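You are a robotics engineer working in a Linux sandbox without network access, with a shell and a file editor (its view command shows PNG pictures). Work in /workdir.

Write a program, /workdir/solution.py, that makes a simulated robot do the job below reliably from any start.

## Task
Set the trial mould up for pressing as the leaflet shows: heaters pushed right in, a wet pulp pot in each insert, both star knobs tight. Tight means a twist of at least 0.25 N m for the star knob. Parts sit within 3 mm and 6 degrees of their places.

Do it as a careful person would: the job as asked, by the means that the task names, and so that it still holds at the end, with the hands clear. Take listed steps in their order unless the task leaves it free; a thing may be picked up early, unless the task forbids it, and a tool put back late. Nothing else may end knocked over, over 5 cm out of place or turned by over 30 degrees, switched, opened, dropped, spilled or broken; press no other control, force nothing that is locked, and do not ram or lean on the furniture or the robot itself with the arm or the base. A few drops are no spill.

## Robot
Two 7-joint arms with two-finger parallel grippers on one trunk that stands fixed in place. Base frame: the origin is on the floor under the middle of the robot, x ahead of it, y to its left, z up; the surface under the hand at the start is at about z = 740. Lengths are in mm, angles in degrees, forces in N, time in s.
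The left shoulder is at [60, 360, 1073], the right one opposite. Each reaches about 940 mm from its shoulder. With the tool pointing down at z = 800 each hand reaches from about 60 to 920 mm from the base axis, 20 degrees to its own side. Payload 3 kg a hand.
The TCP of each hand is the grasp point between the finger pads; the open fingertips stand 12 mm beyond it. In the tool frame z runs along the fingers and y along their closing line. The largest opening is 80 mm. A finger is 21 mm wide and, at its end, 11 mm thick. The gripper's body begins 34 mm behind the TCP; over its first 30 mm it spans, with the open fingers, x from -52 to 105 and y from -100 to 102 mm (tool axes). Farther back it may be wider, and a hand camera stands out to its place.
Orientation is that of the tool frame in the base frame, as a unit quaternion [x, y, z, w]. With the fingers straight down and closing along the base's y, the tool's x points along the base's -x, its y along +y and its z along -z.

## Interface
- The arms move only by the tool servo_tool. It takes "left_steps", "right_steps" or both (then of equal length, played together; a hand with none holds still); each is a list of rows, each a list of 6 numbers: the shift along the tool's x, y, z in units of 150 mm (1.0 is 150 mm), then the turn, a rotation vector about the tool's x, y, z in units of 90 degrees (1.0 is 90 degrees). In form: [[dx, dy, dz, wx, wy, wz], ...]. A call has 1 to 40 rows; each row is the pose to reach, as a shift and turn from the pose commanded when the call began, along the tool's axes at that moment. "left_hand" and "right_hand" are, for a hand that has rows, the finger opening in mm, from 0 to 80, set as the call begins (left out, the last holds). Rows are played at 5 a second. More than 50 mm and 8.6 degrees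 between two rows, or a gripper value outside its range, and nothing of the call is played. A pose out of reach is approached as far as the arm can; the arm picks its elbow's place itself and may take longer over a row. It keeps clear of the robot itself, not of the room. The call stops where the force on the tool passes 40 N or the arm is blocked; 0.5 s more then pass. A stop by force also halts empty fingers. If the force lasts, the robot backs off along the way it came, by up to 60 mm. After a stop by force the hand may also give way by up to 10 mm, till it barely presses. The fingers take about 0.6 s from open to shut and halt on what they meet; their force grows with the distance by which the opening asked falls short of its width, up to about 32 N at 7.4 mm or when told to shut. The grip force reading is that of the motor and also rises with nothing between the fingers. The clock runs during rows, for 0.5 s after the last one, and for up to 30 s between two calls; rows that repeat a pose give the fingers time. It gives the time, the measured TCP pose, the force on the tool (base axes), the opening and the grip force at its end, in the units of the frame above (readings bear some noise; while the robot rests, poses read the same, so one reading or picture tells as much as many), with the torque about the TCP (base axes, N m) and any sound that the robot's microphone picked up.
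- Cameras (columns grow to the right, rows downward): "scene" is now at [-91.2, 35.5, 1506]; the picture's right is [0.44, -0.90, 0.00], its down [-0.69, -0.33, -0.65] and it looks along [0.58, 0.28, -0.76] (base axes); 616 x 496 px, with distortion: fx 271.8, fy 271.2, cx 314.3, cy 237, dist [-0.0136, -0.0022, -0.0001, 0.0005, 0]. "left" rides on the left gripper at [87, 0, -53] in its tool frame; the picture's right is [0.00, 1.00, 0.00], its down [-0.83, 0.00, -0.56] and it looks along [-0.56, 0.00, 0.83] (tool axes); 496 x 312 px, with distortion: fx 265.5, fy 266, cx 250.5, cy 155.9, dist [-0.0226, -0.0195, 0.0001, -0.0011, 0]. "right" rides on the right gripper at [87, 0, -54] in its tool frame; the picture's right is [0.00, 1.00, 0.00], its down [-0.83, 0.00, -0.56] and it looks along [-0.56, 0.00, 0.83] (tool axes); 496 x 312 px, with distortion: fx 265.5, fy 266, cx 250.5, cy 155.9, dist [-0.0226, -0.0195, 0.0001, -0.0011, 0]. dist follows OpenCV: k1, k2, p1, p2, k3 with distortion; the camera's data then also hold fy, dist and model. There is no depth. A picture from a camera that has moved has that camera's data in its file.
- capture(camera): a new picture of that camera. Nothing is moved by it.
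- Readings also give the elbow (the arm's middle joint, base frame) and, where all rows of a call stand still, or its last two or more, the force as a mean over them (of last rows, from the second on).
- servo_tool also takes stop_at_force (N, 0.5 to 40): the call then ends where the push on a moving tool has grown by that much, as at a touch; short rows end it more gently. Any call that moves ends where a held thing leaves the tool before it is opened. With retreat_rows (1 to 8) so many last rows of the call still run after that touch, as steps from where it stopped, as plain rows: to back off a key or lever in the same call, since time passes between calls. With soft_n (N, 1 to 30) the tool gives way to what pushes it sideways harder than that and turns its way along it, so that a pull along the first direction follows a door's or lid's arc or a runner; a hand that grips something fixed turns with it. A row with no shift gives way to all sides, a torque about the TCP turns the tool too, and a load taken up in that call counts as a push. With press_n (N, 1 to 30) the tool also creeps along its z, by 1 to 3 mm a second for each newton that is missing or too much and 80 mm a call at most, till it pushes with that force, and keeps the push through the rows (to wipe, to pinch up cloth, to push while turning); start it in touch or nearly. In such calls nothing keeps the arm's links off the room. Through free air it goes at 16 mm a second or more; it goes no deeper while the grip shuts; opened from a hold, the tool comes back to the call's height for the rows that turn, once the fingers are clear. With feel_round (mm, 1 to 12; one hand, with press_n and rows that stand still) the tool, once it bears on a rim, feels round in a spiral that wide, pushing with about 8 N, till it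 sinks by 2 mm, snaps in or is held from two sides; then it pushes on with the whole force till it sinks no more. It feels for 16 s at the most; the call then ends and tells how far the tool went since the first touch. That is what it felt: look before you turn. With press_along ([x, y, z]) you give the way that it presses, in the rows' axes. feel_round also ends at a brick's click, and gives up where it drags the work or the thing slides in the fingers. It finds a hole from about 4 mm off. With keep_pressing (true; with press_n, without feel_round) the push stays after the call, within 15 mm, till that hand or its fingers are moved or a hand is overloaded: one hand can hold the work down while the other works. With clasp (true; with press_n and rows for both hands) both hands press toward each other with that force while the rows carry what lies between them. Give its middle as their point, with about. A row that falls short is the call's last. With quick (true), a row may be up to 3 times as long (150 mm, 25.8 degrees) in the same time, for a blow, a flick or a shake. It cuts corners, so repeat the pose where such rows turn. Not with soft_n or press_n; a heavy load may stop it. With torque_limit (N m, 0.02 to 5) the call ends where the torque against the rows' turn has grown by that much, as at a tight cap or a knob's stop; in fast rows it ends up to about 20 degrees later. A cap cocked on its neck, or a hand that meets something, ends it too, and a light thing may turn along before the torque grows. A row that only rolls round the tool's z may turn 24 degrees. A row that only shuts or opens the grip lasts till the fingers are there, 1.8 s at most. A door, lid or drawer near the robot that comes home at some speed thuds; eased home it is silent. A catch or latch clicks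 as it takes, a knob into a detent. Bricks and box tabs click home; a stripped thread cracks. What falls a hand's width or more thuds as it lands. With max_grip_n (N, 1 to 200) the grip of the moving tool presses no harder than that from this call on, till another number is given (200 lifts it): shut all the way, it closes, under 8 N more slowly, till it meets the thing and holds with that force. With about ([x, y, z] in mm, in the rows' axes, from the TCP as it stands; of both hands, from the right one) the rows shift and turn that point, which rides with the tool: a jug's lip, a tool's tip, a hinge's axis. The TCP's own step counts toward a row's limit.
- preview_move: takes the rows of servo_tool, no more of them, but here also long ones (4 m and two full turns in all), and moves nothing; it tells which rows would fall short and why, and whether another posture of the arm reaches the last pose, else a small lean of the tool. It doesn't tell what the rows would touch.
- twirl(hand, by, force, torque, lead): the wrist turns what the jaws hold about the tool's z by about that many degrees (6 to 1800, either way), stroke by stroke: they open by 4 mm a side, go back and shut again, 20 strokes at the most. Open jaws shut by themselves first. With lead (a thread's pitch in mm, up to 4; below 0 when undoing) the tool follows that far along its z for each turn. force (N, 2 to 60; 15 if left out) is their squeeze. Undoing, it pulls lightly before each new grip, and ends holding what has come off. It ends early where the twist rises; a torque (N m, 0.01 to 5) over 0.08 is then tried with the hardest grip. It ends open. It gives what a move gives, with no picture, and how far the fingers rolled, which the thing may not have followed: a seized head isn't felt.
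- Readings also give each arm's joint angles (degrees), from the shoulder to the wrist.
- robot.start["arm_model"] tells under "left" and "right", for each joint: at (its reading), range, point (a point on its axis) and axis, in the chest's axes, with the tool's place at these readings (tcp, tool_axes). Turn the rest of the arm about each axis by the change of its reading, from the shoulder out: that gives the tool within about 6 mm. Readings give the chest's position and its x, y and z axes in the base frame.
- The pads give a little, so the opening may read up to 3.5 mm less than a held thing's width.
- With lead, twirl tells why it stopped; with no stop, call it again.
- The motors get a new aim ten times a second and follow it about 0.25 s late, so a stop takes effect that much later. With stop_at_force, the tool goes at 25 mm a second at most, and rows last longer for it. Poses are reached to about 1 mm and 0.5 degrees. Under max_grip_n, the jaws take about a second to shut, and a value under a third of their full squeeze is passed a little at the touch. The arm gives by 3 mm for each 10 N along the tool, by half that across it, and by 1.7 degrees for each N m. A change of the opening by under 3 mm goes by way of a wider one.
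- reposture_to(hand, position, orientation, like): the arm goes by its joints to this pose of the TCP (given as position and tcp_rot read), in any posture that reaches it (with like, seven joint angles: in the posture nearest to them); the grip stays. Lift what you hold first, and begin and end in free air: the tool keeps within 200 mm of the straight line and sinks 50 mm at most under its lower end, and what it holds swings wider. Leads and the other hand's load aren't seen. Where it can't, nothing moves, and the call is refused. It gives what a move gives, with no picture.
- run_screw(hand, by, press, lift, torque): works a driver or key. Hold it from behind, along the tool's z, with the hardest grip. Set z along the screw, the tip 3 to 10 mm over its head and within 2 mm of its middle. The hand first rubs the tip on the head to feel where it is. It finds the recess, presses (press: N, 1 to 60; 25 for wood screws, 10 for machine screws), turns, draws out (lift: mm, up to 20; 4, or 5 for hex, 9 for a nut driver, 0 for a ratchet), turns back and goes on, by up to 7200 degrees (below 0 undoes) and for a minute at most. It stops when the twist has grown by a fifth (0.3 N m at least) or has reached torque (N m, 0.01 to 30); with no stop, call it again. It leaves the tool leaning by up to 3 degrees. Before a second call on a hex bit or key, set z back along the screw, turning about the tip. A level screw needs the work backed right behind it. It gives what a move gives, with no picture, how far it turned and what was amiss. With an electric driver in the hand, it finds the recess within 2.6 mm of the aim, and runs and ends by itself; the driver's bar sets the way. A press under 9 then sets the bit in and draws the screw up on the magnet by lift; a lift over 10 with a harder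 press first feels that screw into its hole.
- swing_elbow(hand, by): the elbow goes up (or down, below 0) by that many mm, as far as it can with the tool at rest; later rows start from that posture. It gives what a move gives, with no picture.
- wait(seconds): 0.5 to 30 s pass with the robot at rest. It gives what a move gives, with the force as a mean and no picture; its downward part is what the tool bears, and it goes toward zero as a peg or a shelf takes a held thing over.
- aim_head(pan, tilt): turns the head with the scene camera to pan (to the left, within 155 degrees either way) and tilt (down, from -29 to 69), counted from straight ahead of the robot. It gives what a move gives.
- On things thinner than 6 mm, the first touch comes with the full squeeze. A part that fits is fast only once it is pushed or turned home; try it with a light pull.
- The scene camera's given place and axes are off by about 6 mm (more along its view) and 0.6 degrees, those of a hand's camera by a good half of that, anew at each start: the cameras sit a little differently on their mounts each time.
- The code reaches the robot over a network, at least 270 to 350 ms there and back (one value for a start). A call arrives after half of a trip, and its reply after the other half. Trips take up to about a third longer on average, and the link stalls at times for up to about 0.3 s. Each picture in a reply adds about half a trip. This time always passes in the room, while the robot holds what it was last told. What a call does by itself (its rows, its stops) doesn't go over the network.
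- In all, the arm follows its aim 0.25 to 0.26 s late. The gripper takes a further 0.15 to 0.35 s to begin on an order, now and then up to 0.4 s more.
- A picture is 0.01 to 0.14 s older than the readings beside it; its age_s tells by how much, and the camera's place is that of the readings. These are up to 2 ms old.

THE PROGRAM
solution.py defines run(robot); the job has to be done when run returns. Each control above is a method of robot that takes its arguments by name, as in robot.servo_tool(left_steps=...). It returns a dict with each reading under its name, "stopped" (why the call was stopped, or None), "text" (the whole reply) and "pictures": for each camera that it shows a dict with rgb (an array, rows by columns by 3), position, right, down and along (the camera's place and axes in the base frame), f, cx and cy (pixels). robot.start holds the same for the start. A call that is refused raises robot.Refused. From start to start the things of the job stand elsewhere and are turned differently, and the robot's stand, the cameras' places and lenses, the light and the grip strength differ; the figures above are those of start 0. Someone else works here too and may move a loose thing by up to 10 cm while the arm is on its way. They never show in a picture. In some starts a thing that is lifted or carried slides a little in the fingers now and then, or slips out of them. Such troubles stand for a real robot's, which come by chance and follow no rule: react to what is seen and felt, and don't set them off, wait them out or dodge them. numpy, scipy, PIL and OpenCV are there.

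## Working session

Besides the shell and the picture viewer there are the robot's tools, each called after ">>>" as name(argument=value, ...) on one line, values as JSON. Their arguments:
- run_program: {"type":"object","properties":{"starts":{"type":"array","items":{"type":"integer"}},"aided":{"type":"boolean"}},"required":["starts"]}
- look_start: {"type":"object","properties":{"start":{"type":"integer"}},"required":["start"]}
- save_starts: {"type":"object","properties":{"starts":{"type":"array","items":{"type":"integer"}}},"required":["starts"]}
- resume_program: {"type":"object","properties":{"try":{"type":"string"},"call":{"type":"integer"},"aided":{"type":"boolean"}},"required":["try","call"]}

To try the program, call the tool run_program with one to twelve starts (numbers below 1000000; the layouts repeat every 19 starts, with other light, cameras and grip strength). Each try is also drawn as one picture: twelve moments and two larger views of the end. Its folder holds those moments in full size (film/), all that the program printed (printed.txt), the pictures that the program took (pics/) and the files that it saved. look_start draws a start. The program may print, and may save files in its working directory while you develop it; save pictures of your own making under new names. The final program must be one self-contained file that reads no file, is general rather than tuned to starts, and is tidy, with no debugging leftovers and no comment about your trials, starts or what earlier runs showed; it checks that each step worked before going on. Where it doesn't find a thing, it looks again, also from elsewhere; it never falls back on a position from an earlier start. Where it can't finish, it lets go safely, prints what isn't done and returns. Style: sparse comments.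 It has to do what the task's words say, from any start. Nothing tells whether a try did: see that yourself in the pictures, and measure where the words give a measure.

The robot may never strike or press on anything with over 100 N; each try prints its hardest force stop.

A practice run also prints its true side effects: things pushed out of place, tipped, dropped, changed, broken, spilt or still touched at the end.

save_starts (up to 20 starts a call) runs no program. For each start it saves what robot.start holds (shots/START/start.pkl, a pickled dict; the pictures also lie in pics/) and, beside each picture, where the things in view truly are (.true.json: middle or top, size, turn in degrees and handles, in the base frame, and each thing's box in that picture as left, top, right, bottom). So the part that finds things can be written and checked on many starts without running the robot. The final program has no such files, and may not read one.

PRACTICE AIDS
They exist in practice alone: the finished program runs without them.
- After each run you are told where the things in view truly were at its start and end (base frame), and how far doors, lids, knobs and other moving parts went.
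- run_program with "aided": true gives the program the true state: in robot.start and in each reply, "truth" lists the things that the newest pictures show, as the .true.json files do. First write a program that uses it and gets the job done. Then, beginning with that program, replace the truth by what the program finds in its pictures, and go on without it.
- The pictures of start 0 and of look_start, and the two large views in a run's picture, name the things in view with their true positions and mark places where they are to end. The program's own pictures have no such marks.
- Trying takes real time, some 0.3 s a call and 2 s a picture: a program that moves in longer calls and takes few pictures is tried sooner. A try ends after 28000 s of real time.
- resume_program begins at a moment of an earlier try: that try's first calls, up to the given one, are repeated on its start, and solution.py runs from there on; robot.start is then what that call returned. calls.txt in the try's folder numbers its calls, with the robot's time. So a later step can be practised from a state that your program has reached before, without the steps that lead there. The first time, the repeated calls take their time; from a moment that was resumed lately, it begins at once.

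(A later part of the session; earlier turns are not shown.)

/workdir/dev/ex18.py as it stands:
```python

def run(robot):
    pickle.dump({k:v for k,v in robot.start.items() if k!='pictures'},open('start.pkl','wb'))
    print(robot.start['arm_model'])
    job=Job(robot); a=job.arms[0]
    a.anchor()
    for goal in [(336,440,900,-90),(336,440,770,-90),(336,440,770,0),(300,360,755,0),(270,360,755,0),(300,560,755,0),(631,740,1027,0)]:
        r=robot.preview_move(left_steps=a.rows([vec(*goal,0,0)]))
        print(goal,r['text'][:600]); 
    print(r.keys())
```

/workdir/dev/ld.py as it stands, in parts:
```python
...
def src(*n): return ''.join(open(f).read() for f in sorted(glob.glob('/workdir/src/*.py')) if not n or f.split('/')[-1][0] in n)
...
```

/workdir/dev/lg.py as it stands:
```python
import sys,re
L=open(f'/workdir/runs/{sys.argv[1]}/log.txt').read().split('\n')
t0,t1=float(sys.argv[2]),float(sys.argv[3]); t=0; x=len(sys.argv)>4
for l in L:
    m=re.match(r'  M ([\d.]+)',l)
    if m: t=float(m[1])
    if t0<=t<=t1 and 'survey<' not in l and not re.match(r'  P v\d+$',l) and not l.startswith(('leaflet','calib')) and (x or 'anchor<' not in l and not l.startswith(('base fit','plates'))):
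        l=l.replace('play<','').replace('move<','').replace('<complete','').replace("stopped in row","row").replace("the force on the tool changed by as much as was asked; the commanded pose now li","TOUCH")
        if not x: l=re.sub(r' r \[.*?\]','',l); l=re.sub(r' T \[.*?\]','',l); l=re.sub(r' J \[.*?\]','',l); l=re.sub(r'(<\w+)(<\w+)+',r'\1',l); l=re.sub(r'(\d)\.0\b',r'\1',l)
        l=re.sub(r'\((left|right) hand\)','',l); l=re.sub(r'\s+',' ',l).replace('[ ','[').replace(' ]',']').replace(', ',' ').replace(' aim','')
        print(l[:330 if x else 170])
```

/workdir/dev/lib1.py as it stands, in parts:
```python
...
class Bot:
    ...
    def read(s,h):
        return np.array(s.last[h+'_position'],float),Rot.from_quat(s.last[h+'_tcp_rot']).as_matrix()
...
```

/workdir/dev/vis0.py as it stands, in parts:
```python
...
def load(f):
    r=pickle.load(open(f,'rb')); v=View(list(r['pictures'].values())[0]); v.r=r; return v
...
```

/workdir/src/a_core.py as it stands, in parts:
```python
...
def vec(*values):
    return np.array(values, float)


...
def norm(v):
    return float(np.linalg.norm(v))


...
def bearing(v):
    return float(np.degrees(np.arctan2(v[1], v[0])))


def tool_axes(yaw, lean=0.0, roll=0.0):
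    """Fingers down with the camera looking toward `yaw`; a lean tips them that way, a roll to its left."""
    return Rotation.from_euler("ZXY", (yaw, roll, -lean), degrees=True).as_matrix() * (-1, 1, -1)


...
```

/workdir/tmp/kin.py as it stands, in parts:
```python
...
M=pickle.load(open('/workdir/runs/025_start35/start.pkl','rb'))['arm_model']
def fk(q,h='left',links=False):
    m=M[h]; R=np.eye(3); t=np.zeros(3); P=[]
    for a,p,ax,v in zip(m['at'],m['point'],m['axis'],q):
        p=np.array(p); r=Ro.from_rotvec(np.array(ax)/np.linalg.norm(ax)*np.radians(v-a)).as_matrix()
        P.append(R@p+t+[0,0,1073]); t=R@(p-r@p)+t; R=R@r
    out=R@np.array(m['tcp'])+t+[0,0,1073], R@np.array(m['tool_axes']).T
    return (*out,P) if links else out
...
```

```bash
cd /workdir; cat runs/0[2-5]*/log.txt | grep "out of reach" | sed -e 's/.* M [0-9.]* //' | cut -c1-330 | awk '{print}' | sed -e 's/ d \[.*J \[/ J [/' | sort | uniq | cut -c1-250 | head -70
```

```text
SETBACK the sleeve is out of reach
l play<move<glide aim [732. 594. 810.] -105 0 -35 J [-21, 81, 26, 26, -39, 103, -115] ['left hand out of reach, approached as far as the arm can: row 7 (row 7: the arm is stretched; short by 1.0 mm ']
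l play<move<glide<pick aim [334.9 441.2 808.4] -30 0 0 d [ 1.2 -1.6  5.5] r [-0.3 -0.2 -0.1] F [-0.3, 0.1, -0.9] T [0.03, 0.02, -0.01] w 71.8 0.0 ["left hand out of reach, approached as far as the arm can: row 2 (row 2: the arm would meet the robot's
l play<move<glide<pick aim [335.7 441.5 808.4] -60 0 0 d [-0.1  0.9  6.8] r [0.2 0.  0.1] F [1.1, -0.9, 0.7] T [-0.02, 0.01, -0.03] w 71.8 0.0 ["left hand out of reach, approached as far as the arm can: row 2 (row 2: the arm would meet the robot's bo
l play<move<glide<pick aim [336.1 440.9 808.4] -90 0 0 d [-0.5 -2.2  9.1] r [ 0.2  0.  -0. ] F [0.1, 0.3, 0.0] T [-0.02, 0.0, -0.01] w 71.8 0.1 ["left hand out of reach, approached as far as the arm can: row 2 (row 2: the arm would meet the robot's b
l play<move<glide<pick aim [336.3 441.6 808.4] -120 0 0 d [ 0.5 -1.1  3.6] r [ 0.1 -0.1  0. ] F [0.8, 0.3, 0.4] T [0.02, 0.0, 0.03] w 71.8 0.0 ["left hand out of reach, approached as far as the arm can: row 2 (row 2: the arm would meet the robot's bo
l play<move<glide<rise aim [326.  534.7 844.4] -106 -0 43 J [-135, 57, 69, 174, 26, -20, -209] ['left hand out of reach, approached as far as the arm can: row 1 (row 1: joint 4, 7 at its end (1 is at the sho']
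l play<move<glide<rise aim [329.  351.1 890. ] -114 -50 -0 J [162, 98, -61, 174, 78, 66, -120] ['left hand out of reach, approached as far as the arm can: row 6 (row 6: joint 1, 2, 4 at its end (1 is at the ']
l play<move<glide<set_down aim [259.9 562.5 824.6] -105 0 43 J [-135, 45, 36, 167, -75, -13, -136] ["left hand out of reach, approached as far as the arm can: row 2 (row 2: the arm would meet the robot's body; s"]
l play<move<pick<fetch aim [314.4 497.4 808.4] -30 0 0 J [38, -4, -74, 174, -26, 8, -41] ["left hand out of reach, approached as far as the arm can: row 2 (row 2: the arm would meet the robot's body; s"]
l play<move<pick<fetch aim [315.6 497.2 808.4] -30 0 0 J [41, -3, -76, 174, -23, 8, -43] ["left hand out of reach, approached as far as the arm can: row 2 (row 2: the arm would meet the robot's body; s"]
l play<move<pick<fetch aim [316.3 496.6 808.4] -0 0 0 J [38, -3, -73, 174, -22, 8, -13] ["left hand out of reach, approached as far as the arm can: row 2 (row 2: the arm would meet the robot's body; s"]
l play<move<pick<fetch aim [316.8 496.1 808.4] 30 0 0 J [40, -3, -76, 174, -23, 8, 18] ["left hand out of reach, approached as far as the arm can: row 2 (row 2: the arm would meet the robot's body; s"]
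l play<move<pick<fetch aim [316.9 497.3 808.4] -90 0 0 J [44, -3, -79, 174, -25, 8, -101] ["left hand out of reach, approached as far as the arm can: row 2 (row 2: the arm would meet the robot's body; s"]
l play<move<pick<fetch aim [317.2 496.6 808.4] -60 0 0 J [43, -2, -77, 174, -18, 7, -76] ["left hand out of reach, approached as far as the arm can: row 2 (row 2: the arm would meet the robot's body; s"]
l play<move<pick<fetch aim [317.3 497.1 808.4] -90 0 0 J [36, -4, -73, 174, -28, 8, -99] ["left hand out of reach, approached as far as the arm can: row 2 (row 2: the arm would meet the robot's body; s"]
l play<move<travel<_t aim [314.4 507.4 817. ] -90 12 0 J [34, -6, -74, 174, -32, 9, -44] ["left hand out of reach, approached as far as the arm can: row 3 (row 3: the arm would meet the robot's body; s"]
l play<move<travel<park aim [392. 650. 980.] 0 0 d [  39.1  -43.7 -116.2] r [ -0.1   0.  133.9] F [0.1, 0.3, -0.1] T [0.03, 0.0, -0.03] w 0.1 30.6 ['left hand out of reach, approached as far as the arm can: row 1 (row 1: joint 7 at its end (1 is at t
l play<move<travel<park aim [392. 650. 980.] 0 0 d [ 38.9 -44.2 -66.3] r [ -0.3   0.1 133.5] F [0.0, 0.6, -0.7] T [-0.07, 0.02, -0.02] w 0.1 31.0 ['left hand out of reach, approached as far as the arm can: row 2 (row 2: joint 2, 7 at its end (1 is at
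l play<move<travel<park aim [392. 650. 980.] 0 0 d [ 38.9 -45.2 -65.5] r [ -0.3   0.  133. ] F [-0.8, 0.4, 0.2] T [-0.01, 0.03, 0.0] w 0.1 30.8 ['left hand out of reach, approached as far as the arm can: row 2 (row 2: joint 2, 7 at its end (1 is at t
l play<move<travel<park aim [392. 650. 980.] 0 0 d [ 39.2 -45.6 -65.4] r [ -0.1   0.  133. ] F [0.0, 0.8, -0.4] T [-0.01, 0.01, 0.02] w 0.1 31.4 ['left hand out of reach, approached as far as the arm can: row 2 (row 2: joint 2, 7 at its end (1 is at 
l play<move<travel<park aim [417.5 620.8 863.5] 88 0 d [ 13.6 -15.    1.9] r [-0.1 -0.1 45.9] F [-0.3, 0.0, 0.4] T [0.02, 0.02, -0.02] w 0.1 31.2 ['left hand out of reach, approached as far as the arm can: row 22 (row 22: joint 7 at its end (1 is at 
l play<move<travel<present aim [504.5 213.9 900. ] -90 0 0 d [-167.6  226.1  -96.8] r [  0.1  -0.3 -60.1] F [1.3, -0.4, -4.5] T [-0.03, -0.05, 0.0] w 51.4 40.1 ['left hand out of reach, approached as far as the arm can: row 3 (row 3: joint 4 at its e
l play<touch<pick<fetch aim [314.4 497.4 770. ] -30 -0 -0 J [37, -4, -74, 174, -26, 8, -41] ["left hand out of reach, approached as far as the arm can: row 1 (row 1: the arm would meet the robot's body; s"]
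l play<touch<pick<fetch aim [315.5 498.2 770. ] -60 0 0 J [45, -2, -80, 174, -19, 7, -76] ["left hand out of reach, approached as far as the arm can: row 1 (row 1: the arm would meet the robot's body; s"]
l play<touch<pick<fetch aim [315.6 497.2 770. ] -30 -0 -0 J [43, -3, -78, 174, -20, 7, -45] ["left hand out of reach, approached as far as the arm can: row 1 (row 1: the arm would meet the robot's body; s"]
l play<touch<pick<fetch aim [316.3 496.6 770. ] 0 -0 -0 J [38, -3, -73, 174, -22, 8, -13] ["left hand out of reach, approached as far as the arm can: row 1 (row 1: the arm would meet the robot's body; s"]
l play<touch<pick<fetch aim [316.3 497.6 770. ] -60 0 0 J [48, -2, -81, 174, -15, 7, -78] ['left hand out of reach, approached as far as the arm can: row 1 (row 1: joint 4 at its end (1 is at the should']
l play<touch<pick<fetch aim [316.7 498.8 770. ] -90 0 0 J [43, -2, -77, 174, -20, 7, -104] ["left hand out of reach, approached as far as the arm can: row 1 (row 1: the arm would meet the robot's body; s"]
l play<touch<pick<fetch aim [316.8 496.1 770. ] 30 -0 0 J [42, -3, -77, 174, -21, 8, 16] ["left hand out of reach, approached as far as the arm can: row 1 (row 1: the arm would meet the robot's body; s"]
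l play<touch<pick<fetch aim [316.9 497.3 770. ] -90 -0 -0 J [44, -3, -79, 174, -25, 8, -101] ["left hand out of reach, approached as far as the arm can: row 1 (row 1: the arm would meet the robot's body; s"]
l play<touch<pick<fetch aim [317.2 496.6 770. ] -60 0 -0 J [48, -2, -82, 174, -17, 7, -77] ['left hand out of reach, approached as far as the arm can: row 2 (row 2: joint 4 at its end (1 is at the should']
l play<touch<pick<fetch aim [317.3 497.1 770. ] -90 -0 0 J [36, -4, -73, 174, -28, 8, -99] ["left hand out of reach, approached as far as the arm can: row 1 (row 1: the arm would meet the robot's body; s"]
l play<touch<pick<fetch aim [317.8 497.2 770. ] -120 0 0 J [50, -2, -85, 174, -21, 7, -134] ["left hand out of reach, approached as far as the arm can: row 1 (row 1: the arm would meet the robot's body; s"]
l play<touch<pick<fetch aim [317.8 498.  770. ] -120 0 0 J [49, -2, -82, 174, -16, 7, -137] ['left hand out of reach, approached as far as the arm can: row 1 (row 1: joint 4 at its end (1 is at the should']
l play<touch<pick<fetch aim [317.9 499.1 770. ] -120 0 0 J [51, -2, -84, 174, -17, 7, -137] ['left hand out of reach, approached as far as the arm can: row 1 (row 1: joint 4 at its end (1 is at the should']
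l play<touch<pick<fetch aim [334.9 441.2 770. ] -30 0 0 d [ 1.2 -1.5 43.9] r [-0.3 -0.2 -0.1] F [-0.4, 0.4, 0.7] T [0.0, 0.01, 0.03] w 71.8 0.1 ["left hand out of reach, approached as far as the arm can: row 1 (row 1: the arm would meet the robot's b
l play<touch<pick<fetch aim [335.7 441.5 770. ] -60 0 0 d [-0.4  1.6 43.3] r [0.2 0.1 0.1] F [0.4, 0.7, -0.3] T [-0.04, -0.01, -0.01] w 71.8 0.1 ["left hand out of reach, approached as far as the arm can: row 1 (row 1: the arm would meet the robot's 
l play<touch<pick<fetch aim [336.1 440.9 770. ] -90 0 0 d [-1.  -2.4 44.6] r [0.2 0.  0.1] F [-0.1, 0.4, -0.3] T [0.02, -0.02, 0.0] w 71.8 0.1 ["left hand out of reach, approached as far as the arm can: row 1 (row 1: the arm would meet the robot's bo
l play<touch<pick<fetch aim [336.3 441.6 770. ] -120 0 0 d [ 0.6 -1.  42. ] r [ 0.1 -0.1 -0.1] F [0.3, 0.2, -0.5] T [0.04, -0.01, 0.02] w 71.8 0.0 ["left hand out of reach, approached as far as the arm can: row 1 (row 1: the arm would meet the robot'
l survey aim [ 631.1  740.  1027.1] 0 -14 0 J [-13, 37, -26, 73, 8, 84, -37] ['right hand out of reach, approached as far as the arm can: row 9 (row 9: the arm is stretched; short by 12.0 m']
l survey aim [ 631.1  740.  1027.1] 0 -14 0 J [-22, 35, -12, 74, -1, 84, -33] ['right hand out of reach, approached as far as the arm can: row 9 (row 9: the arm is stretched; short by 11.0 m']
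l survey aim [ 631.1  740.  1027.1] 0 -14 0 J [-33, 34, 3, 74, -9, 84, -29] ['right hand out of reach, approached as far as the arm can: row 9 (row 9: the arm is stretched; short by 12.0 m']
l survey aim [ 631.1  740.  1027.1] 0 -14 0 J [-35, 34, 6, 74, -10, 84, -28] ['right hand out of reach, approached as far as the arm can: row 9 (row 9: the arm is stretched; short by 16.0 m']
l survey aim [ 631.1  740.  1027.1] 0 -14 0 J [-61, 43, 46, 72, -34, 90, -16] ['right hand out of reach, approached as far as the arm can: row 9 (row 9: the arm is stretched; short by 12.0 m']
l survey<advance<<lambda><persist aim [ 631.1  740.  1027.1] 0 -14 0 J [-42, 36, 16, 73, -16, 85, -25] ['right hand out of reach, approached as far as the arm can: row 9 (row 9: the arm is stretched; short by 7.0 mm']
l survey<advance<persist aim [ 631.1  740.  1027.1] 0 -14 0 J [-13, 37, -25, 73, 7, 84, -37] ['right hand out of reach, approached as far as the arm can: row 9 (row 9: the arm is stretched; short by 8.0 mm']
l survey<advance<persist aim [ 631.1  740.  1027.1] 0 -14 0 J [-21, 35, -14, 74, 0, 84, -33] ['right hand out of reach, approached as far as the arm can: row 9 (row 9: the arm is stretched; short by 11.0 m']
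l survey<advance<persist aim [ 631.1  740.  1027.1] 0 -14 0 J [-23, 35, -11, 73, -1, 84, -33] ['right hand out of reach, approached as far as the arm can: row 9 (row 9: the arm is stretched; short by 9.0 mm']
l survey<advance<persist aim [ 631.1  740.  1027.1] 0 -14 0 J [-26, 34, -6, 74, -4, 84, -32] ['right hand out of reach, approached as far as the arm can: row 9 (row 9: the arm is stretched; short by 11.0 m']
l survey<advance<persist aim [ 631.1  740.  1027.1] 0 -14 0 J [-26, 34, -7, 74, -3, 84, -32] ['right hand out of reach, approached as far as the arm can: row 9 (row 9: the arm is stretched; short by 14.0 m']
l survey<advance<persist aim [ 631.1  740.  1027.1] 0 -14 0 J [-26, 34, -8, 74, -3, 83, -32] ['right hand out of reach, approached as far as the arm can: row 9 (row 9: the arm is stretched; short by 10.0 m', 'hardest press of base, trunk 
l survey<advance<persist aim [ 631.1  740.  1027.1] 0 -14 0 J [-26, 35, -6, 73, -4, 84, -31] ['right hand out of reach, approached as far as the arm can: row 9 (row 9: the arm is stretched; short by 11.0 m']
l survey<advance<persist aim [ 631.1  740.  1027.1] 0 -14 0 J [-26, 35, -8, 73, -3, 84, -32] ['right hand out of reach, approached as far as the arm can: row 9 (row 9: the arm is stretched; short by 11.0 m']
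l survey<advance<persist aim [ 631.1  740.  1027.1] 0 -14 0 J [-27, 35, -6, 73, -4, 84, -31] ['right hand out of reach, approached as far as the arm can: row 9 (row 9: the arm is stretched; short by 11.0 m']
l survey<advance<persist aim [ 631.1  740.  1027.1] 0 -14 0 J [-28, 35, -3, 73, -5, 84, -30] ['right hand out of reach, approached as far as the arm can: row 9 (row 9: the arm is stretched; short by 10.0 m']
l survey<advance<persist aim [ 631.1  740.  1027.1] 0 -14 0 J [-28, 35, -4, 73, -5, 84, -31] ['right hand out of reach, approached as far as the arm can: row 9 (row 9: the arm is stretched; short by 8.0 mm']
l survey<advance<persist aim [ 631.1  740.  1027.1] 0 -14 0 J [-28, 35, -5, 73, -5, 84, -31] ['right hand out of reach, approached as far as the arm can: row 9 (row 9: the arm is stretched; short by 11.0 m']
l survey<advance<persist aim [ 631.1  740.  1027.1] 0 -14 0 J [-29, 34, -4, 73, -5, 84, -31] ['right hand out of reach, approached as far as the arm can: row 9 (row 9: the arm is stretched; short by 12.0 m']
l survey<advance<persist aim [ 631.1  740.  1027.1] 0 -14 0 J [-30, 34, -2, 74, -6, 84, -30] ['right hand out of reach, approached as far as the arm can: row 9 (row 9: the arm is stretched; short by 10.0 m']
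l survey<advance<persist aim [ 631.1  740.  1027.1] 0 -14 0 J [-30, 34, -2, 74, -6, 84, -30] ['right hand out of reach, approached as far as the arm can: row 9 (row 9: the arm is stretched; short by 9.0 mm', 'hardest press of base, trunk or a
l survey<advance<persist aim [ 631.1  740.  1027.1] 0 -14 0 J [-30, 35, -2, 73, -6, 84, -30] ['right hand out of reach, approached as far as the arm can: row 9 (row 9: the arm is stretched; short by 12.0 m']
l survey<advance<persist aim [ 631.1  740.  1027.1] 0 -14 0 J [-32, 35, 1, 73, -8, 84, -29] ['right hand out of reach, approached as far as the arm can: row 9 (row 9: the arm is stretched; short by 10.0 m']
l survey<advance<persist aim [ 631.1  740.  1027.1] 0 -14 0 J [-34, 34, 4, 74, -10, 84, -28] ['right hand out of reach, approached as far as the arm can: row 9 (row 9: the arm is stretched; short by 13.0 m']
l survey<advance<persist aim [ 631.1  740.  1027.1] 0 -14 0 J [-34, 35, 4, 73, -9, 84, -28] ['right hand out of reach, approached as far as the arm can: row 9 (row 9: the arm is stretched; short by 10.0 m']
l survey<advance<persist aim [ 631.1  740.  1027.1] 0 -14 0 J [-34, 35, 5, 73, -10, 85, -28] ['right hand out of reach, approached as far as the arm can: row 9 (row 9: the arm is stretched; short by 16.0 m']
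l survey<advance<persist aim [ 631.1  740.  1027.1] 0 -14 0 J [-38, 34, 10, 74, -12, 84, -27] ['right hand out of reach, approached as far as the arm can: row 9 (row 9: the arm is stretched; short by 12.0 m']
l survey<advance<persist aim [ 631.1  740.  1027.1] 0 -14 0 J [-38, 34, 10, 74, -13, 84, -27] ['right hand out of reach, approached as far as the arm can: row 9 (row 9: the arm is stretched; short by 10.0 m']
l survey<advance<persist aim [ 631.1  740.  1027.1] 0 -14 0 J [-38, 35, 10, 73, -12, 85, -26] ['right hand out of reach, approached as far as the arm can: row 9 (row 9: the arm is stretched; short by 9.0 mm']
l survey<advance<persist aim [ 631.1  740.  1027.1] 0 -14 0 J [-38, 35, 10, 73, -12, 85, -27] ['right hand out of reach, approached as far as the arm can: row 9 (row 9: the arm is stretched; short by 11.0 m']
```

```bash
cd /workdir; for r in 029_start26 044_start26 045_start26 050_start83 051_start83; do echo == $r; grep -nE "aim \[3[01][0-9]\.[0-9]* +49[0-9]|aim \[3[12][0-9]\. +49" runs/$r/log.txt | sed -e 's/ d \[.*J \[/ J [/' | cut -c1-170 | head -8; done; cat tmp/kin.py | head -60; grep -n arm_model dev/ex16.py dev/ex18.py; ls runs/008_start8 runs/016_start27 | head -30
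```

```text
== 029_start26
103:  M 196.3 l play<touch<pick<topple aim [316.1 497.2 770. ] -90 24 0 J [-33, 12, 1, 161, 47, 28, -167] 
104:  M 198.4 l play<grip<pick<topple aim [316.1 497.2 770. ] -90 24 0 J [-32, 12, 1, 161, 46, 28, -166] 
== 044_start26
== 045_start26
== 050_start83
286:  M 470.6 l play<move<travel<pick aim [315.5 493.5 818. ] -90 0 0 J [30, -7, -69, 174, -36, 10, -94] 
290:  M 473.5 l play<move<pick<fetch aim [317.3 497.1 808.4] -90 0 0 J [36, -4, -73, 174, -28, 8, -99] ["left hand out of reach, approached as far as the arm can: row 2 (
291:  M 474.5 l play<touch<pick<fetch aim [317.3 497.1 770. ] -90 -0 0 J [36, -4, -73, 174, -28, 8, -99] ["left hand out of reach, approached as far as the arm can: row 1
293:  M 475.5 l play<move<glide<pick aim [317.3 497.1 818. ] -90 0 0 J [34, -6, -72, 173, -31, 10, -97] 
295:  M 477.3 l anchor<travel<pick<fetch aim [317.3 497.1 818. ] -90 0 0 J [33, -6, -71, 173, -32, 11, -96] 
296:  M 479.6 l play<move<travel<pick aim [317.3 497.1 818. ] -120 0 0 J [34, -7, -74, 173, -36, 12, -124] 
300:  M 482.5 l play<move<pick<fetch aim [317.9 499.1 808.4] -120 0 0 J [51, -2, -84, 174, -17, 7, -137] 
301:  M 483.5 l play<touch<pick<fetch aim [317.9 499.1 770. ] -120 0 0 J [51, -2, -84, 174, -17, 7, -137] ['left hand out of reach, approached as far as the arm can: row 
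== 051_start83
import pickle,numpy as np
from scipy.spatial.transform import Rotation as Ro
from scipy.optimize import least_squares
np.set_printoptions(precision=1,suppress=True)
M=pickle.load(open('/workdir/runs/025_start35/start.pkl','rb'))['arm_model']
def fk(q,h='left',links=False):
    m=M[h]; R=np.eye(3); t=np.zeros(3); P=[]
    for a,p,ax,v in zip(m['at'],m['point'],m['axis'],q):
        p=np.array(p); r=Ro.from_rotvec(np.array(ax)/np.linalg.norm(ax)*np.radians(v-a)).as_matrix()
        P.append(R@p+t+[0,0,1073]); t=R@(p-r@p)+t; R=R@r
    out=R@np.array(m['tcp'])+t+[0,0,1073], R@np.array(m['tool_axes']).T
    return (*out,P) if links else out
def ik(p,R,like,q0,h='left'):
    def f(q):
        a,B=fk(q,h); return np.r_[(a-p)*10,Ro.from_matrix(B@R.T).as_rotvec(degrees=True)*30,(q-like)*0.1]
    return least_squares(f,like).x
if __name__=='__main__':
  for q in [[90,16,-131,145,17,47,-54],[113,40,-91,134,50,58,-99],[47,29,-64,102,22,80,-24],[60,12,-35,134,8,58,-65],[45,8,-20,134,3,58,-65],[70,20,-45,134,16,58,-75],[55,35,-25,100,16,58,-75]]:
    q=np.array(q,float); p,R=fk(q); b=np.degrees(np.arctan2(p[1]-360,p[0]-60)); yaw=np.degrees(np.arctan2(-R[1,0],-R[0,0]))
    like=np.array([-b,q[1]*np.cos(np.radians(q[2])),0,q[3],0,q[5],yaw-b]); q2=ik(p,R,like,q)
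    d=np.array([fk(q+(q2-q)*s)[0]-p for s in np.linspace(0,1,21)])
    print(q,q2,'dev',np.abs(d[:,:2]).max(),d[:,2].min())
dev/ex16.py:17:        out.append(dict(hand=h,pic=r['pictures'][h],truth=r.get('truth'),read={k:v for k,v in last.items() if k not in('pictures','text','truth','arm_model')}))
dev/ex18.py:4:    print(robot.start['arm_model'])
runs/008_start8:
calls.txt
film.png
ins_above0.pkl
ins_above0.png
ins_above1.pkl
ins_above1.png
ins_above2.pkl
ins_above2.png
ins_done0.pkl
ins_done0.png
ins_done1.pkl
ins_done1.png
ins_grip0.pkl
ins_grip0.png
ins_grip1.pkl
ins_grip1.png
ins_grip2.pkl
ins_grip2.png
ins_in0.pkl
ins_in0.png
ins_in1.pkl
ins_in1.png
printed.txt
solution.py

runs/016_start27:
calls.txt
film.png
knob00.pkl
```

```bash
cd /workdir; cat > tmp/t12.py <<'E'
exec(open('/workdir/dev/ld.py').read()); exec(src())
import sys; sys.path.insert(0,'/workdir/tmp')
import kin
print(kin.M['left']['range']); print(np.round(kin.M['left']['point']))
for p in [(316,497,900),(316,497,818),(316,497,790),(316,497,770),(336,441,818),(336,441,770),(366,368,818),(366,368,770),(392,400,770),(354,214,770),(317,50,770)]:
  for ang in [(-90,0,0),(-150,15,0),(30,-15,0)]:
    p=vec(*p); b=bearing(p-vec(60,360,0))
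    like=np.array([-b,10,0,160,0,20,ang[0]-b])
    def f(q):
        a,B=kin.fk(q); return np.r_[(a-p)*10,Rotation.from_matrix(B@tool_axes(*ang).T).as_rotvec(degrees=True)*30,q[2]*3]
    q=least_squares(f,like).x
    fingers=tool_axes(*ang)[:,2]; fl=p-210*fingers-vec(60,360,1073); o=fl-(fl@fingers)*fingers
    print(p,ang,q.round(),'spare',round(700-norm(fl-88*o/norm(o))),'out',round(norm(o)),'err',round(norm(f(q)),1), 'elbow',kin.fk(q,links=True)[2][3].round())
E
python3 tmp/t12.py; grep -h "aim \[3[0-9][0-9]\.[0-9]* \+[345][0-9][0-9]\.[0-9]* \+7[567]" runs/0[3-5]*/log.txt | grep " l " | grep "touch<pick" | sed -e 's/ d \[.*J \[/ J [/' -e 's/.*aim//' | cut -c1-100 | sort -u | head -50
```

```text
[[-164.0, 164.0], [-99.0, 99.0], [-164.0, 164.0], [6.0, 174.0], [-164.0, 164.0], [-33.0, 179.0], [-209.0, 119.0]]
[[ 60. 360.   0.]
 [ 60. 360.   0.]
 [ 51. 366. 316.]
 [118. 317. 319.]
 [411. 106. 164.]
 [411. 106. 164.]
 [482.  54.  57.]]
[316. 497. 900.] (-90, 0, 0) [ -28.  -27.    0.  175.    0.   31. -118.] spare 494 out 290 err 0.0 elbow [   1.  328. 1393.]
[316. 497. 900.] (-150, 15, 0) [ -28.  -18.    0.  165.    1.   48. -179.] spare 435 out 325 err 0.0 elbow [  42.  350. 1399.]
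[316. 497. 900.] (30, -15, 0) [-28. -18.   0. 165.   1.  48.   1.] spare 435 out 325 err 0.0 elbow [  42.  350. 1399.]
[316. 497. 818.] (-90, 0, 0) [ -28.   -3.    0.  175.    0.    8. -118.] spare 493 out 290 err 0.0 elbow [ 117.  391. 1393.]
[316. 497. 818.] (-150, 15, 0) [ -28.   -1.   -0.  165.    1.   30. -179.] spare 439 out 346 err 0.0 elbow [ 130.  397. 1390.]
[316. 497. 818.] (30, -15, 0) [-28.  -1.  -0. 166.   1.  30.   1.] spare 439 out 346 err 0.0 elbow [ 130.  397. 1390.]
[316. 497. 790.] (-90, 0, 0) [ -28.    6.   -0.  173.    0.    1. -118.] spare 485 out 290 err 0.0 elbow [ 160.  413. 1379.]
[316. 497. 790.] (-150, 15, 0) [ -28.    6.   -0.  165.    1.   24. -179.] spare 434 out 354 err 0.0 elbow [ 162.  415. 1378.]
[316. 497. 790.] (30, -15, 0) [-28.   6.  -0. 165.   1.  24.   1.] spare 434 out 354 err 0.0 elbow [ 162.  415. 1378.]
[316. 497. 770.] (-90, 0, 0) [ -28.   12.   -0.  172.   -0.   -4. -118.] spare 477 out 290 err 0.0 elbow [ 188.  429. 1366.]
[316. 497. 770.] (-150, 15, 0) [ -28.   11.   -0.  164.    1.   20. -180.] spare 429 out 359 err 0.0 elbow [ 185.  427. 1367.]
[316. 497. 770.] (30, -15, 0) [-28.  11.  -0. 164.   1.  20.   0.] spare 429 out 359 err 0.0 elbow [ 185.  427. 1367.]
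[336. 441. 818.] (-90, 0, 0) [ -16.   -3.    0.  175.    0.    8. -106.] spare 495 out 288 err 0.0 elbow [ 121.  378. 1393.]
[336. 441. 818.] (-150, 15, 0) [ -17.   -1.    0.  166.    7.   30. -173.] spare 443 out 343 err 0.0 elbow [ 133.  382. 1390.]
[336. 441. 818.] (30, -15, 0) [-17.  -1.   0. 166.   7.  30.   7.] spare 443 out 343 err 0.0 elbow [ 133.  382. 1390.]
[336. 441. 770.] (-90, 0, 0) [ -16.   12.    0.  172.   -0.   -4. -106.] spare 480 out 288 err 0.0 elbow [ 199.  401. 1366.]
[336. 441. 770.] (-150, 15, 0) [ -16.   11.   -0.  164.   11.   20. -176.] spare 433 out 355 err 0.0 elbow [ 195.  398. 1368.]
[336. 441. 770.] (30, -15, 0) [-16.  11.   0. 164.  11.  20.   4.] spare 433 out 355 err 0.0 elbow [ 195.  398. 1368.]
[366. 368. 818.] (-90, 0, 0) [ -1.  -1.   0. 172.   0.   9. -92.] spare 477 out 306 err 0.0 elbow [ 135.  362. 1391.]
[366. 368. 818.] (-150, 15, 0) [  -3.    1.    0.  163.   14.   30. -166.] spare 429 out 357 err 0.0 elbow [ 148.  364. 1388.]
[366. 368. 818.] (30, -15, 0) [ -3.   1.   0. 163.  14.  30.  14.] spare 429 out 357 err 0.0 elbow [ 148.  364. 1388.]
[366. 368. 770.] (-90, 0, 0) [ -2.  13.   0. 169.  -0.  -2. -91.] spare 463 out 306 err 0.0 elbow [ 209.  364. 1364.]
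[366. 368. 770.] (-150, 15, 0) [  -1.   12.   -0.  161.   21.   21. -171.] spare 419 out 368 err 0.0 elbow [ 207.  362. 1365.]
[366. 368. 770.] (30, -15, 0) [ -1.  12.   0. 161.  21.  21.   9.] spare 419 out 368 err 0.0 elbow [ 207.  362. 1365.]
[392. 400. 770.] (-90, 0, 0) [ -7.  14.  -0. 165.   0.   1. -97.] spare 437 out 334 err 0.0 elbow [ 216.  379. 1359.]
[392. 400. 770.] (-150, 15, 0) [  -7.   14.   -0.  156.   15.   24. -171.] spare 390 out 398 err 0.0 elbow [ 217.  379. 1358.]
[392. 400. 770.] (30, -15, 0) [ -7.  14.   0. 156.  15.  24.   9.] spare 390 out 398 err 0.0 elbow [ 217.  379. 1358.]
[354. 214. 770.] (-90, 0, 0) [ 27.  14.  -0. 166.   1.   0. -64.] spare 442 out 328 err 0.0 elbow [ 199.  291. 1360.]
[354. 214. 770.] (-150, 15, 0) [  28.   14.   -0.  158.   39.   20. -161.] spare 413 out 373 err 0.0 elbow [ 197.  288. 1361.]
[354. 214. 770.] (30, -15, 0) [ 28.  14.  -0. 158.  39.  20.  19.] spare 413 out 373 err 0.0 elbow [ 197.  288. 1361.]
[317.  50. 770.] (-90, 0, 0) [ 50.  19.   0. 153.   0.   8. -40.] spare 372 out 403 err 0.0 elbow [ 175.  222. 1346.]
[317.  50. 770.] (-150, 15, 0) [  51.   19.    0.  148.   45.   21. -143.] spare 360 out 422 err 0.0 elbow [ 174.  218. 1344.]
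[317.  50. 770.] (30, -15, 0) [ 51.  19.  -0. 148.  45.  21.  37.] spare 360 out 422 err 0.0 elbow [ 174.  218. 1344.]
 [300.8 504.8 770. ] -90 0 0 J [56, 33, -61, 164, 92, 29, -184] 
 [314.4 497.4 770. ] -30 -0 -0 J [37, -4, -74, 174, -26, 8, -41] ["left hand out of reach, approache
 [315.5 498.2 770. ] -60 0 0 J [45, -2, -80, 174, -19, 7, -76] ["left hand out of reach, approached 
 [315.6 497.2 770. ] -30 -0 -0 J [43, -3, -78, 174, -20, 7, -45] ["left hand out of reach, approache
 [316.3 496.6 770. ] 0 -0 -0 J [38, -3, -73, 174, -22, 8, -13] ["left hand out of reach, approached 
 [316.3 497.6 770. ] -60 0 0 J [48, -2, -81, 174, -15, 7, -78] ['left hand out of reach, approached 
 [316.7 498.8 770. ] -90 0 0 J [43, -2, -77, 174, -20, 7, -104] ["left hand out of reach, approached
 [316.8 496.1 770. ] 30 -0 0 J [42, -3, -77, 174, -21, 8, 16] ["left hand out of reach, approached a
 [316.8 498.  770. ] -90 12 0 J [-14, 11, -8, 164, 55, 16, -167] 
 [316.9 497.3 770. ] -90 -0 -0 J [44, -3, -79, 174, -25, 8, -101] ["left hand out of reach, approach
 [317.2 496.6 770. ] -60 0 -0 J [48, -2, -82, 174, -17, 7, -77] ['left hand out of reach, approached
 [317.3 497.1 770. ] -90 -0 0 J [36, -4, -73, 174, -28, 8, -99] ["left hand out of reach, approached
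 [317.8 497.2 770. ] -120 0 0 J [50, -2, -85, 174, -21, 7, -134] ["left hand out of reach, approache
 [317.8 498.  770. ] -120 0 0 J [49, -2, -82, 174, -16, 7, -137] ['left hand out of reach, approache
 [317.9 499.1 770. ] -120 0 0 J [51, -2, -84, 174, -17, 7, -137] ['left hand out of reach, approache
 [319.  444.7 770. ] -90 0 0 J [-110, -33, 118, 165, 94, 29, -172] 
 [322.3 374.7 770. ] -50 0 0 J [105, 61, -69, 168, 104, 58, -112] 
 [326.1 413.2 770. ] -90 0 0 J [85, 43, -66, 165, 97, 39, -163] 
 [326.5 414.3 770. ] -80 0 0 J [-98, -39, 115, 165, 96, 35, -154] 
 [333.  512.4 770. ] -90 0 0 J [-27, 13, 2, 168, 16, -1, -131] 
 [333.2 573.2 770. ] -90 0 0 J [-36, 15, -1, 163, 6, 2, -132] 
 [335.2 331.4 770. ] -90 0 0 J [90, 30, -59, 164, 92, 26, -148] 
 [337.4 441.7 770. ] -90 0 0 J [68, 33, -60, 163, 90, 28, -168] 
 [338.6 538.2 770. ] -90 0 0 J [-35, 14, 0, 166, -6, 1, -118] 
 [346.7 389.1 770. ] -90 0 0 J [-136, -17, 150, 164, 79, 9, -154] 
 [347.9 591.9 770. ] -90 0 0 J [-35, 16, -2, 159, 7, 5, -134] 
 [348.2 382.3 757.3] -115 -50 0 J [140, 93, -39, 161, 98, 43, -121] 
 [355.  431.2 770. ] -90 0 0 J [-13, 12, 1, 170, 5, -2, -107] 
 [357.9 433.2 766. ] 39 24 0 J [83, 50, -55, 160, 139, 23, -60] 
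 [362.3 367.6 753.5] -69 0 0 J [-1, 18, 11, 166, 44, -5, -105] 
 [365.2 436.5 770. ] -90 0 0 J [-17, 13, -1, 168, -15, -1, -93] 
 [365.9 369.2 770. ] -80 0 0 J [-2, 13, 3, 169, 12, -2, -91] 
 [367.2 369.2 770. ] -80 0 0 J [0, 12, 2, 169, 14, -1, -92] 
 [370.9 379.8 770. ] -90 0 0 J [-4, 13, 0, 169, -4, -2, -91] 
 [375.9 536.7 765.9] -100 24 0 J [49, 76, -75, 142, 89, 93, -191] 
 [377.6 499.  770. ] -90 0 0 J [-25, 15, 0, 163, -4, 2, -111] 
 [377.9 498.6 770. ] -90 0 0 J [-24, 15, 0, 163, 1, 2, -114] 
 [380.2 323.7 770. ] -90 0 0 J [9, 14, 0, 166, 9, 0, -90] 
 [391.3 449.1 770. ] -110 0 0 J [-15, 15, 0, 164, 0, 2, -125] ['hardest press of base, trunk or arm 
 [392.1 453.7 771. ] -90 0 0 J [-8, 15, -4, 162, 18, 3, -119] 
 [392.5 445.9 770. ] -100 -50 0 J [23, 20, -19, 155, -90, 43, -8] 
 [393.1 570.7 770. ] -90 0 0 J [-38, 18, 4, 155, -8, 7, -116] 
 [393.7 447.2 770. ] -70 0 0 J [-15, 15, 0, 163, -1, 3, -84] 
 [396.2 371.1 771. ] -90 0 0 J [4, 14, -2, 164, 13, 2, -102] 
 [398.7 514.7 770. ] -90 0 0 J [-16, 16, -5, 158, 15, 5, -126] 
```

```bash
cd /workdir; cat > tmp/t13.py <<'E'
import json,glob,numpy as np
for L in range(19):
    T={}
    for f in glob.glob(f'/workdir/shots/{L}/**/*.true.json',recursive=True):
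        d=json.load(open(f)); d=d if isinstance(d,list) else d.get('things',d)
        for t in d: T[(t['name'],round(t['centre'][0]/8),round(t['centre'][1]/8))]=t
    out=[]
    for t in T.values():
        x,y,z=t['centre']; r=np.hypot(x-60,y-360); rr=np.hypot(x-60,y+360)
        if r<315 or rr<315: out.append((t['name'][-12:],round(x),round(y),round(r),round(rr)))
    print(L,out)
E
python3 tmp/t13.py; python3 dev/lg.py 053_start107 780 900 | cut -c1-200 | grep -v "^ P"
```

```text
0 []
1 []
2 []
3 []
4 [('avity insert', 347, 388, 288, 801), ('avity insert', 301, 504, 281, 897), ('heat sensor', 311, -315, 720, 255)]
5 []
6 []
7 [('avity insert', 367, 367, 307, 789), ('avity insert', 317, 496, 291, 894)]
8 [('avity insert', 324, 374, 264, 780)]
9 []
10 []
11 []
12 []
13 [('avity insert', 319, 443, 272, 844)]
14 [('avity insert', 325, 413, 270, 817)]
15 [('avity insert', 372, 380, 313, 803)]
16 [('avity insert', 336, 330, 278, 743), ('avity insert', 337, 440, 288, 847)]
17 []
18 []
 M 784.5 l travel<_t [391.3 440.7 818.] -106 0 0 d [0.8 0.9 0.] F [0.3 -0.7 -1.1] w 71.8 0.1 
 M 786.2 l glide<rise [391.3 440.7 890.] -106 0 0 d [0.3 -0.4 0.7] F [-0.6 -0.8 0.1] w 71.8 0 
 M 790.5 l glide<travel [391.3 440.7 818.] -106 0 0 d [-0.5 0.5 0.7] F [-0.4 0.9 0] w 71.8 0.1 
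lying insert [(172 0.31) (350 0.31) (631 0.4) (270 0.4) (360 0.85)]
sight insert [391.83 443.63 780.] [0.55 2.9 40.] 0.85 [360.01 179.99 0.]
grasp left insert [391.83 443.63 770. -99.99 -50. 0.01] 130 99
 M 797.3 l travel<_t [385.5 407.4 800.9] -100 -50 0 d [-0.4 0.2 -0.2] F [-0.7 -0.5 -0.4] w 71.8 0.1 
sight insert [392.46 445.86 779.99] [0.63 2.23 -0.01] 0.85 [720.01 179.99 0.]
grasp left insert [392.46 445.86 769.99 -99.99 -50. 0.01] 130 76
 M 800.2 l pick<fetch [387.4 416.9 794.7] -100 -50 0 d [1.9 -0.9 -0.6] F [-0.1 -0.4 -0.6] w 71.8 0.1 
 M 802.9 l touch<pick [392.5 445.9 770.] -100 -50 0 d [0.7 -0.5 0.1] F [-0.8 -0.5 0.4] w 71.8 0.2 
 M 805.2 l grip<pick [392.5 445.9 770.] -100 -50 0 d [0.7 -0.7 0.1] F [-1 0.3 1.8] w 51.4 36 
set down insert [376. 512. 772.04 80.01 28. 0.] [374.3 502.37 766.] 80.01359341615711 90
 M 820.2 l travel<_t [378.8 500.6 817.] 49 15 0 d [0.3 0.8 -1.] F [0.4 0 -5.5] w 51.4 36.1 
 M 822.3 l travel<_t [376. 512. 817.] 80 28 0 d [0.4 -0.7 0.5] F [-0.2 0.3 -4.8] w 51.4 36 
 M 824 l glide<rise [376. 512. 890.] 80 28 0 d [-0.4 0.6 -0.4] F [0.5 1.3 -5.9] w 51.4 36.5 
 M 828.4 l glide<travel [376. 512. 817.] 80 28 0 d [-0.2 -0.1 0.3] F [0 -0.5 -4.9] w 51.4 36 
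 M 832.5 l touch<set_down [376. 512. 766.] 80 28 0 d [-0.4 0. 5.7] F [-1.3 0 -3.3] w 51.4 35.8 ['row 16 : the force on the tool changed by as much as was asked; the comma
 M 835.1 l set_fingers<release [376. 512. 771.7] 80 28 0 d [0. -1. 0.8] F [-0.8 0.8 0.5] w 66.4 0.2 
 M 836.9 l glide<set_down [373.1 495.4 815.5] 80 28 0 d [0.2 0.4 -0.2] F [0.1 1 -0.5] w 66.4 0 
grasp left insert [380.2 535.85 766. -99.99 24. 0.] -66 85
 M 844.5 l travel<_t [382.4 548.2 819.3] -79 24 0 d [0.4 0.5 -1.] F [0.6 -0.2 0.2] w 72.5 0.1 
 M 846.2 l travel<_t [383.6 555.1 809.9] -100 24 0 d [-1.9 -0.2 -1.7] F [0.3 -0.4 -0.5] w 72.5 0 
lying insert [(441 0.9) (80 0.9) (81 0.9) (441 0.9) (180 0.46)]
sight insert [370.23 503.15 765.91] [-4.08 0.79 -0.09] 0.9 [80.31 90.05 0.]
grasp left insert [375.95 536.67 765.88 -99.69 24. 0.] -66.04865733570874 86
 M 851.7 l pick<fetch [378.6 552.1 801.] -100 24 0 d [-0.5 -1.2 -1.2] F [0.4 -0.7 0.6] w 72.5 0 
 M 854.3 l touch<pick [375.9 536.7 765.9] -100 24 0 d [-2.5 1. 0.7] F [-0.8 0.1 0.3] w 72.5 0.1 
 M 856.4 l grip<pick [375.9 536.7 765.9] -100 24 0 d [-2.5 1. 0.8] F [0.7 0.3 -0.4] w 51.9 35.9 
set down insert [392. 448. 778.52 -99.69 -56. 0.] [391.08 442.64 740.] -99.69084390967147 -0
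 M 862.1 l travel<_t [392. 448. 823.5] -100 -56 0 d [0.4 2.2 -0.7] F [0.2 0.2 -4.6] w 52 35.6 
 M 865.7 l touch<set_down [392. 448. 772.5] -100 -56 0 d [-1.2 0.1 10.2] F [-0.3 0.4 -5.1] w 52 36 ['the left forearm leant on something up to 45 N' 'hardest press of bas
 M 867.6 l set_fingers<release [390.8 448.1 782.7] -99 -56 0 d [0. -0.1 0.1] F [-0.6 -0.6 0.2] w 65.8 0 ['the left forearm leant on something up to 25 N' 'hardest press o
 M 869.3 l glide<set_down [385.9 418.8 815.] -99 -56 0 d [0.4 0.1 0.8] F [0.5 -0.3 -0.1] w 65.8 0.1 ['hardest press of base trunk or arm so far: 44 N']
SETBACK the insert can't be brought to its seat
 M 870.8 l glide<rise [385.9 418.8 865.] -99 -56 0 d [0.2 1. -1.] F [0.5 -0.6 0.1] w 65.8 0.1 ['hardest press of base trunk or arm so far: 44 N']
 M 876.7 l travel<_t [392. 650. 980.] -0 0 0 d [-2.2 1.2 -0.4] F [-0.7 0.4 -0.3] w 65.8 0 ['hardest press of base trunk or arm so far: 44 N']
```

```bash
cd /workdir; python3 dev/lg.py 053_start107 740 880 x | grep -v "^ *P" | sed -e 's/ d \[.*J \[/ J [/' | cut -c1-200; grep -l "leant on" runs/0[2-5]*/log.txt
```

```text
 M 741.2 l glide<rise [349.1 425.9 890.] 40 24 0 J [137 11 -121 165 123 -13 -68] 
 M 742.3 l anchor<travel<_t<pick [349.1 425.9 890.] 40 24 0 J [139 10 -123 165 124 -14 -69] 
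 M 743.4 l anchor<travel<_t<pick [349.1 425.9 890.] 40 24 0 J [133 11 -118 163 130 -13 -77] 
 M 745.8 l glide<travel [349.1 425.9 809.9] 40 24 0 J [90 37 -65 164 132 13 -59] 
lying insert [(399 0.83) (399 0.83) (399 0.84) (401 0.69) (360 0.34)]
lying insert [(272 0.49) (90 0.46) (267 0.42) (78 0.4) (0 0.5)]
lying insert [(470 0.11) (469 0.13) (-1 0.07) (182 0.07) (0 -0.12)]
sight insert [384.17 454.82 766.01] [-5.68 -5.83 0.01] 0.65 [219.37 90. 0.]
grasp left insert [357.89 433.25 766.01 39.37 24. 0.] -65.99552192798843 90
 M 753.6 l pick<fetch [345.8 423.3 801.1] 39 24 0 J [90 40 -63 164 135 16 -60] 
 M 756.4 l touch<pick<fetch [357.9 433.2 766.] 39 24 0 J [83 50 -55 160 139 23 -60] 
 M 758.5 l grip<pick<fetch [357.9 433.2 766.] 39 24 0 J [83 49 -55 160 139 23 -60] 
set down insert [392. 448. 777.85 -95.63 -56. 0.] [391.28 440.73 740.] -95.63012960143024 -0.0
 M 766.3 l travel<_t [392. 448. 822.8] -96 -56 0 J [99 63 -61 163 26 18 -85] 
 M 768.0 l glide<rise [392. 448. 890.] -96 -56 0 J [111 62 -77 168 22 25 -90] 
 M 770.0 l anchor<travel<_t<set_down [392. 448. 890.] -96 -56 0 J [108 48 -87 168 -15 24 -65] 
 M 772.5 l glide<travel [392. 448. 822.8] -96 -56 0 J [94 52 -69 164 -14 16 -57] 
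 M 775.5 l touch<set_down<fetch [392. 448. 771.8] -96 -56 0 J [87 56 -61 162 -13 12 -53] ['row 10 : the force on the tool changed by as much as was asked; the commanded pose now l']
 M 777.2 l set_fingers<release<set_down [392. 448. 786.8] -96 -56 0 J [87 56 -61 162 -13 13 -53] 
 M 778.9 l glide<set_down [389.1 418.3 818.9] -96 -56 0 J [98 50 -68 163 -13 21 -54] 
grasp left insert [391.28 440.73 770. -105.63 -0. 0.] 0 1
 M 780.9 l anchor<travel<_t<pick [389.1 418.3 818.9] -96 -56 0 J [98 50 -68 163 -13 21 -54] 
 M 784.5 l travel<_t [391.3 440.7 818.] -106 0 0 J [28 4 -38 166 11 11 -127] 
 M 786.2 l glide<rise [391.3 440.7 890.] -106 0 0 J [22 -18 -41 166 -24 30 -103] 
 M 788.5 l anchor<travel<_t<pick [391.3 440.7 890.] -106 0 0 J [-10 -14 -4 167 -2 28 -118] 
 M 790.5 l glide<travel [391.3 440.7 818.] -106 0 0 J [-9 3 -4 166 2 12 -121] 
lying insert [(172 0.31) (350 0.31) (631 0.4) (270 0.4) (360 0.85)]
sight insert [391.83 443.63 780.] [0.55 2.9 40.] 0.85 [360.01 179.99 0.]
grasp left insert [391.83 443.63 770. -99.99 -50. 0.01] 130 99
 M 797.3 l travel<_t [385.5 407.4 800.9] -100 -50 0 J [24 13 -14 158 -80 48 -13] 
sight insert [392.46 445.86 779.99] [0.63 2.23 -0.01] 0.85 [720.01 179.99 0.]
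grasp left insert [392.46 445.86 769.99 -99.99 -50. 0.01] 130 76
 M 800.2 l pick<fetch [387.4 416.9 794.7] -100 -50 0 J [24 14 -15 157 -82 47 -12] 
 M 802.9 l touch<pick<fetch [392.5 445.9 770.] -100 -50 0 J [23 20 -19 155 -90 43 -8] 
 M 805.2 l grip<pick<fetch [392.5 445.9 770.] -100 -50 0 J [23 20 -19 155 -90 43 -8] 
set down insert [376. 512. 772.04 80.01 28. 0.] [374.3 502.37 766.] 80.01359341615711 90.0
 M 820.2 l travel<_t [378.8 500.6 817.] 49 15 0 J [19 9 -32 170 22 -10 15] 
 M 822.3 l travel<_t [376. 512. 817.] 80 28 0 J [60 32 -51 162 74 -4 19] 
 M 824.0 l glide<rise [376. 512. 890.] 80 28 0 J [96 44 -89 168 59 19 31] 
 M 825.0 l anchor<travel<_t<set_down [376. 512. 890.] 80 28 0 J [96 44 -88 168 59 18 31] 
 M 826.2 l anchor<travel<_t<set_down [376. 512. 890.] 80 28 0 J [96 44 -88 168 59 18 31] 
 M 828.4 l glide<travel [376. 512. 817.] 80 28 0 J [58 30 -50 162 71 -6 22] 
 M 832.5 l touch<set_down<fetch [376. 512. 766.] 80 28 0 J [26 31 -22 161 57 -20 32] ['row 16 : the force on the tool changed by as much as was asked; the commanded pose now l']
 M 835.1 l set_fingers<release<set_down [376. 512. 771.7] 80 28 0 J [26 31 -22 161 57 -20 32] 
 M 836.9 l glide<set_down [373.1 495.4 815.5] 80 28 0 J [66 33 -53 163 74 -2 23] 
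grasp left insert [380.2 535.85 766. -99.99 24. 0.] -66.0 85
 M 838.1 l anchor<travel<_t<pick [373.1 495.4 815.5] 80 28 0 J [66 33 -53 163 74 -2 23] 
 M 844.5 l travel<_t [382.4 548.2 819.3] -79 24 0 J [50 73 -83 146 88 96 -174] 
 M 846.2 l travel<_t [383.6 555.1 809.9] -100 24 0 J [48 75 -81 141 82 96 -191] 
lying insert [(441 0.9) (80 0.9) (81 0.9) (441 0.9) (180 0.46)]
sight insert [370.23 503.15 765.91] [-4.08 0.79 -0.09] 0.9 [80.31 90.05 0.]
grasp left insert [375.95 536.67 765.88 -99.69 24. 0.] -66.04865733570874 86
 M 851.7 l pick<fetch [378.6 552.1 801.] -100 24 0 J [48 75 -80 142 84 95 -191] 
 M 854.3 l touch<pick<fetch [375.9 536.7 765.9] -100 24 0 J [49 76 -75 142 89 93 -191] 
 M 856.4 l grip<pick<fetch [375.9 536.7 765.9] -100 24 0 J [49 76 -75 142 89 93 -191] 
set down insert [392. 448. 778.52 -99.69 -56. 0.] [391.08 442.64 740.] -99.69084390967147 -0.0
 M 862.1 l travel<_t [392. 448. 823.5] -100 -56 0 J [112 85 -55 160 72 32 -118] 
 M 865.7 l touch<set_down<fetch [392. 448. 772.5] -100 -56 0 J [107 84 -49 157 72 26 -113] ['the left forearm leant on something up to 45 N' 'hardest press of base trunk or arm so far: 44 N' 'row 14 :
 M 867.6 l set_fingers<release<set_down [390.8 448.1 782.7] -99 -56 0 J [107 84 -49 157 72 26 -113] ['the left forearm leant on something up to 25 N' 'hardest press of base trunk or arm so far: 44 N']
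 M 869.3 l glide<set_down [385.9 418.8 815.] -99 -56 0 J [116 82 -56 160 64 34 -108] ['hardest press of base trunk or arm so far: 44 N']
SETBACK the insert can't be brought to its seat
 M 870.8 l glide<rise [385.9 418.8 865.] -99 -56 0 J [120 81 -65 164 59 37 -111] ['hardest press of base trunk or arm so far: 44 N']
 M 872.0 l anchor<travel<_t<park [385.9 418.8 865.] -99 -56 0 J [120 78 -65 165 56 35 -108] ['hardest press of base trunk or arm so far: 44 N']
 M 876.7 l travel<_t [392. 650. 980.] -0 0 0 J [55 59 -103 140 60 75 -85] ['hardest press of base trunk or arm so far: 44 N']
runs/045_start26/log.txt
runs/053_start107/log.txt
```

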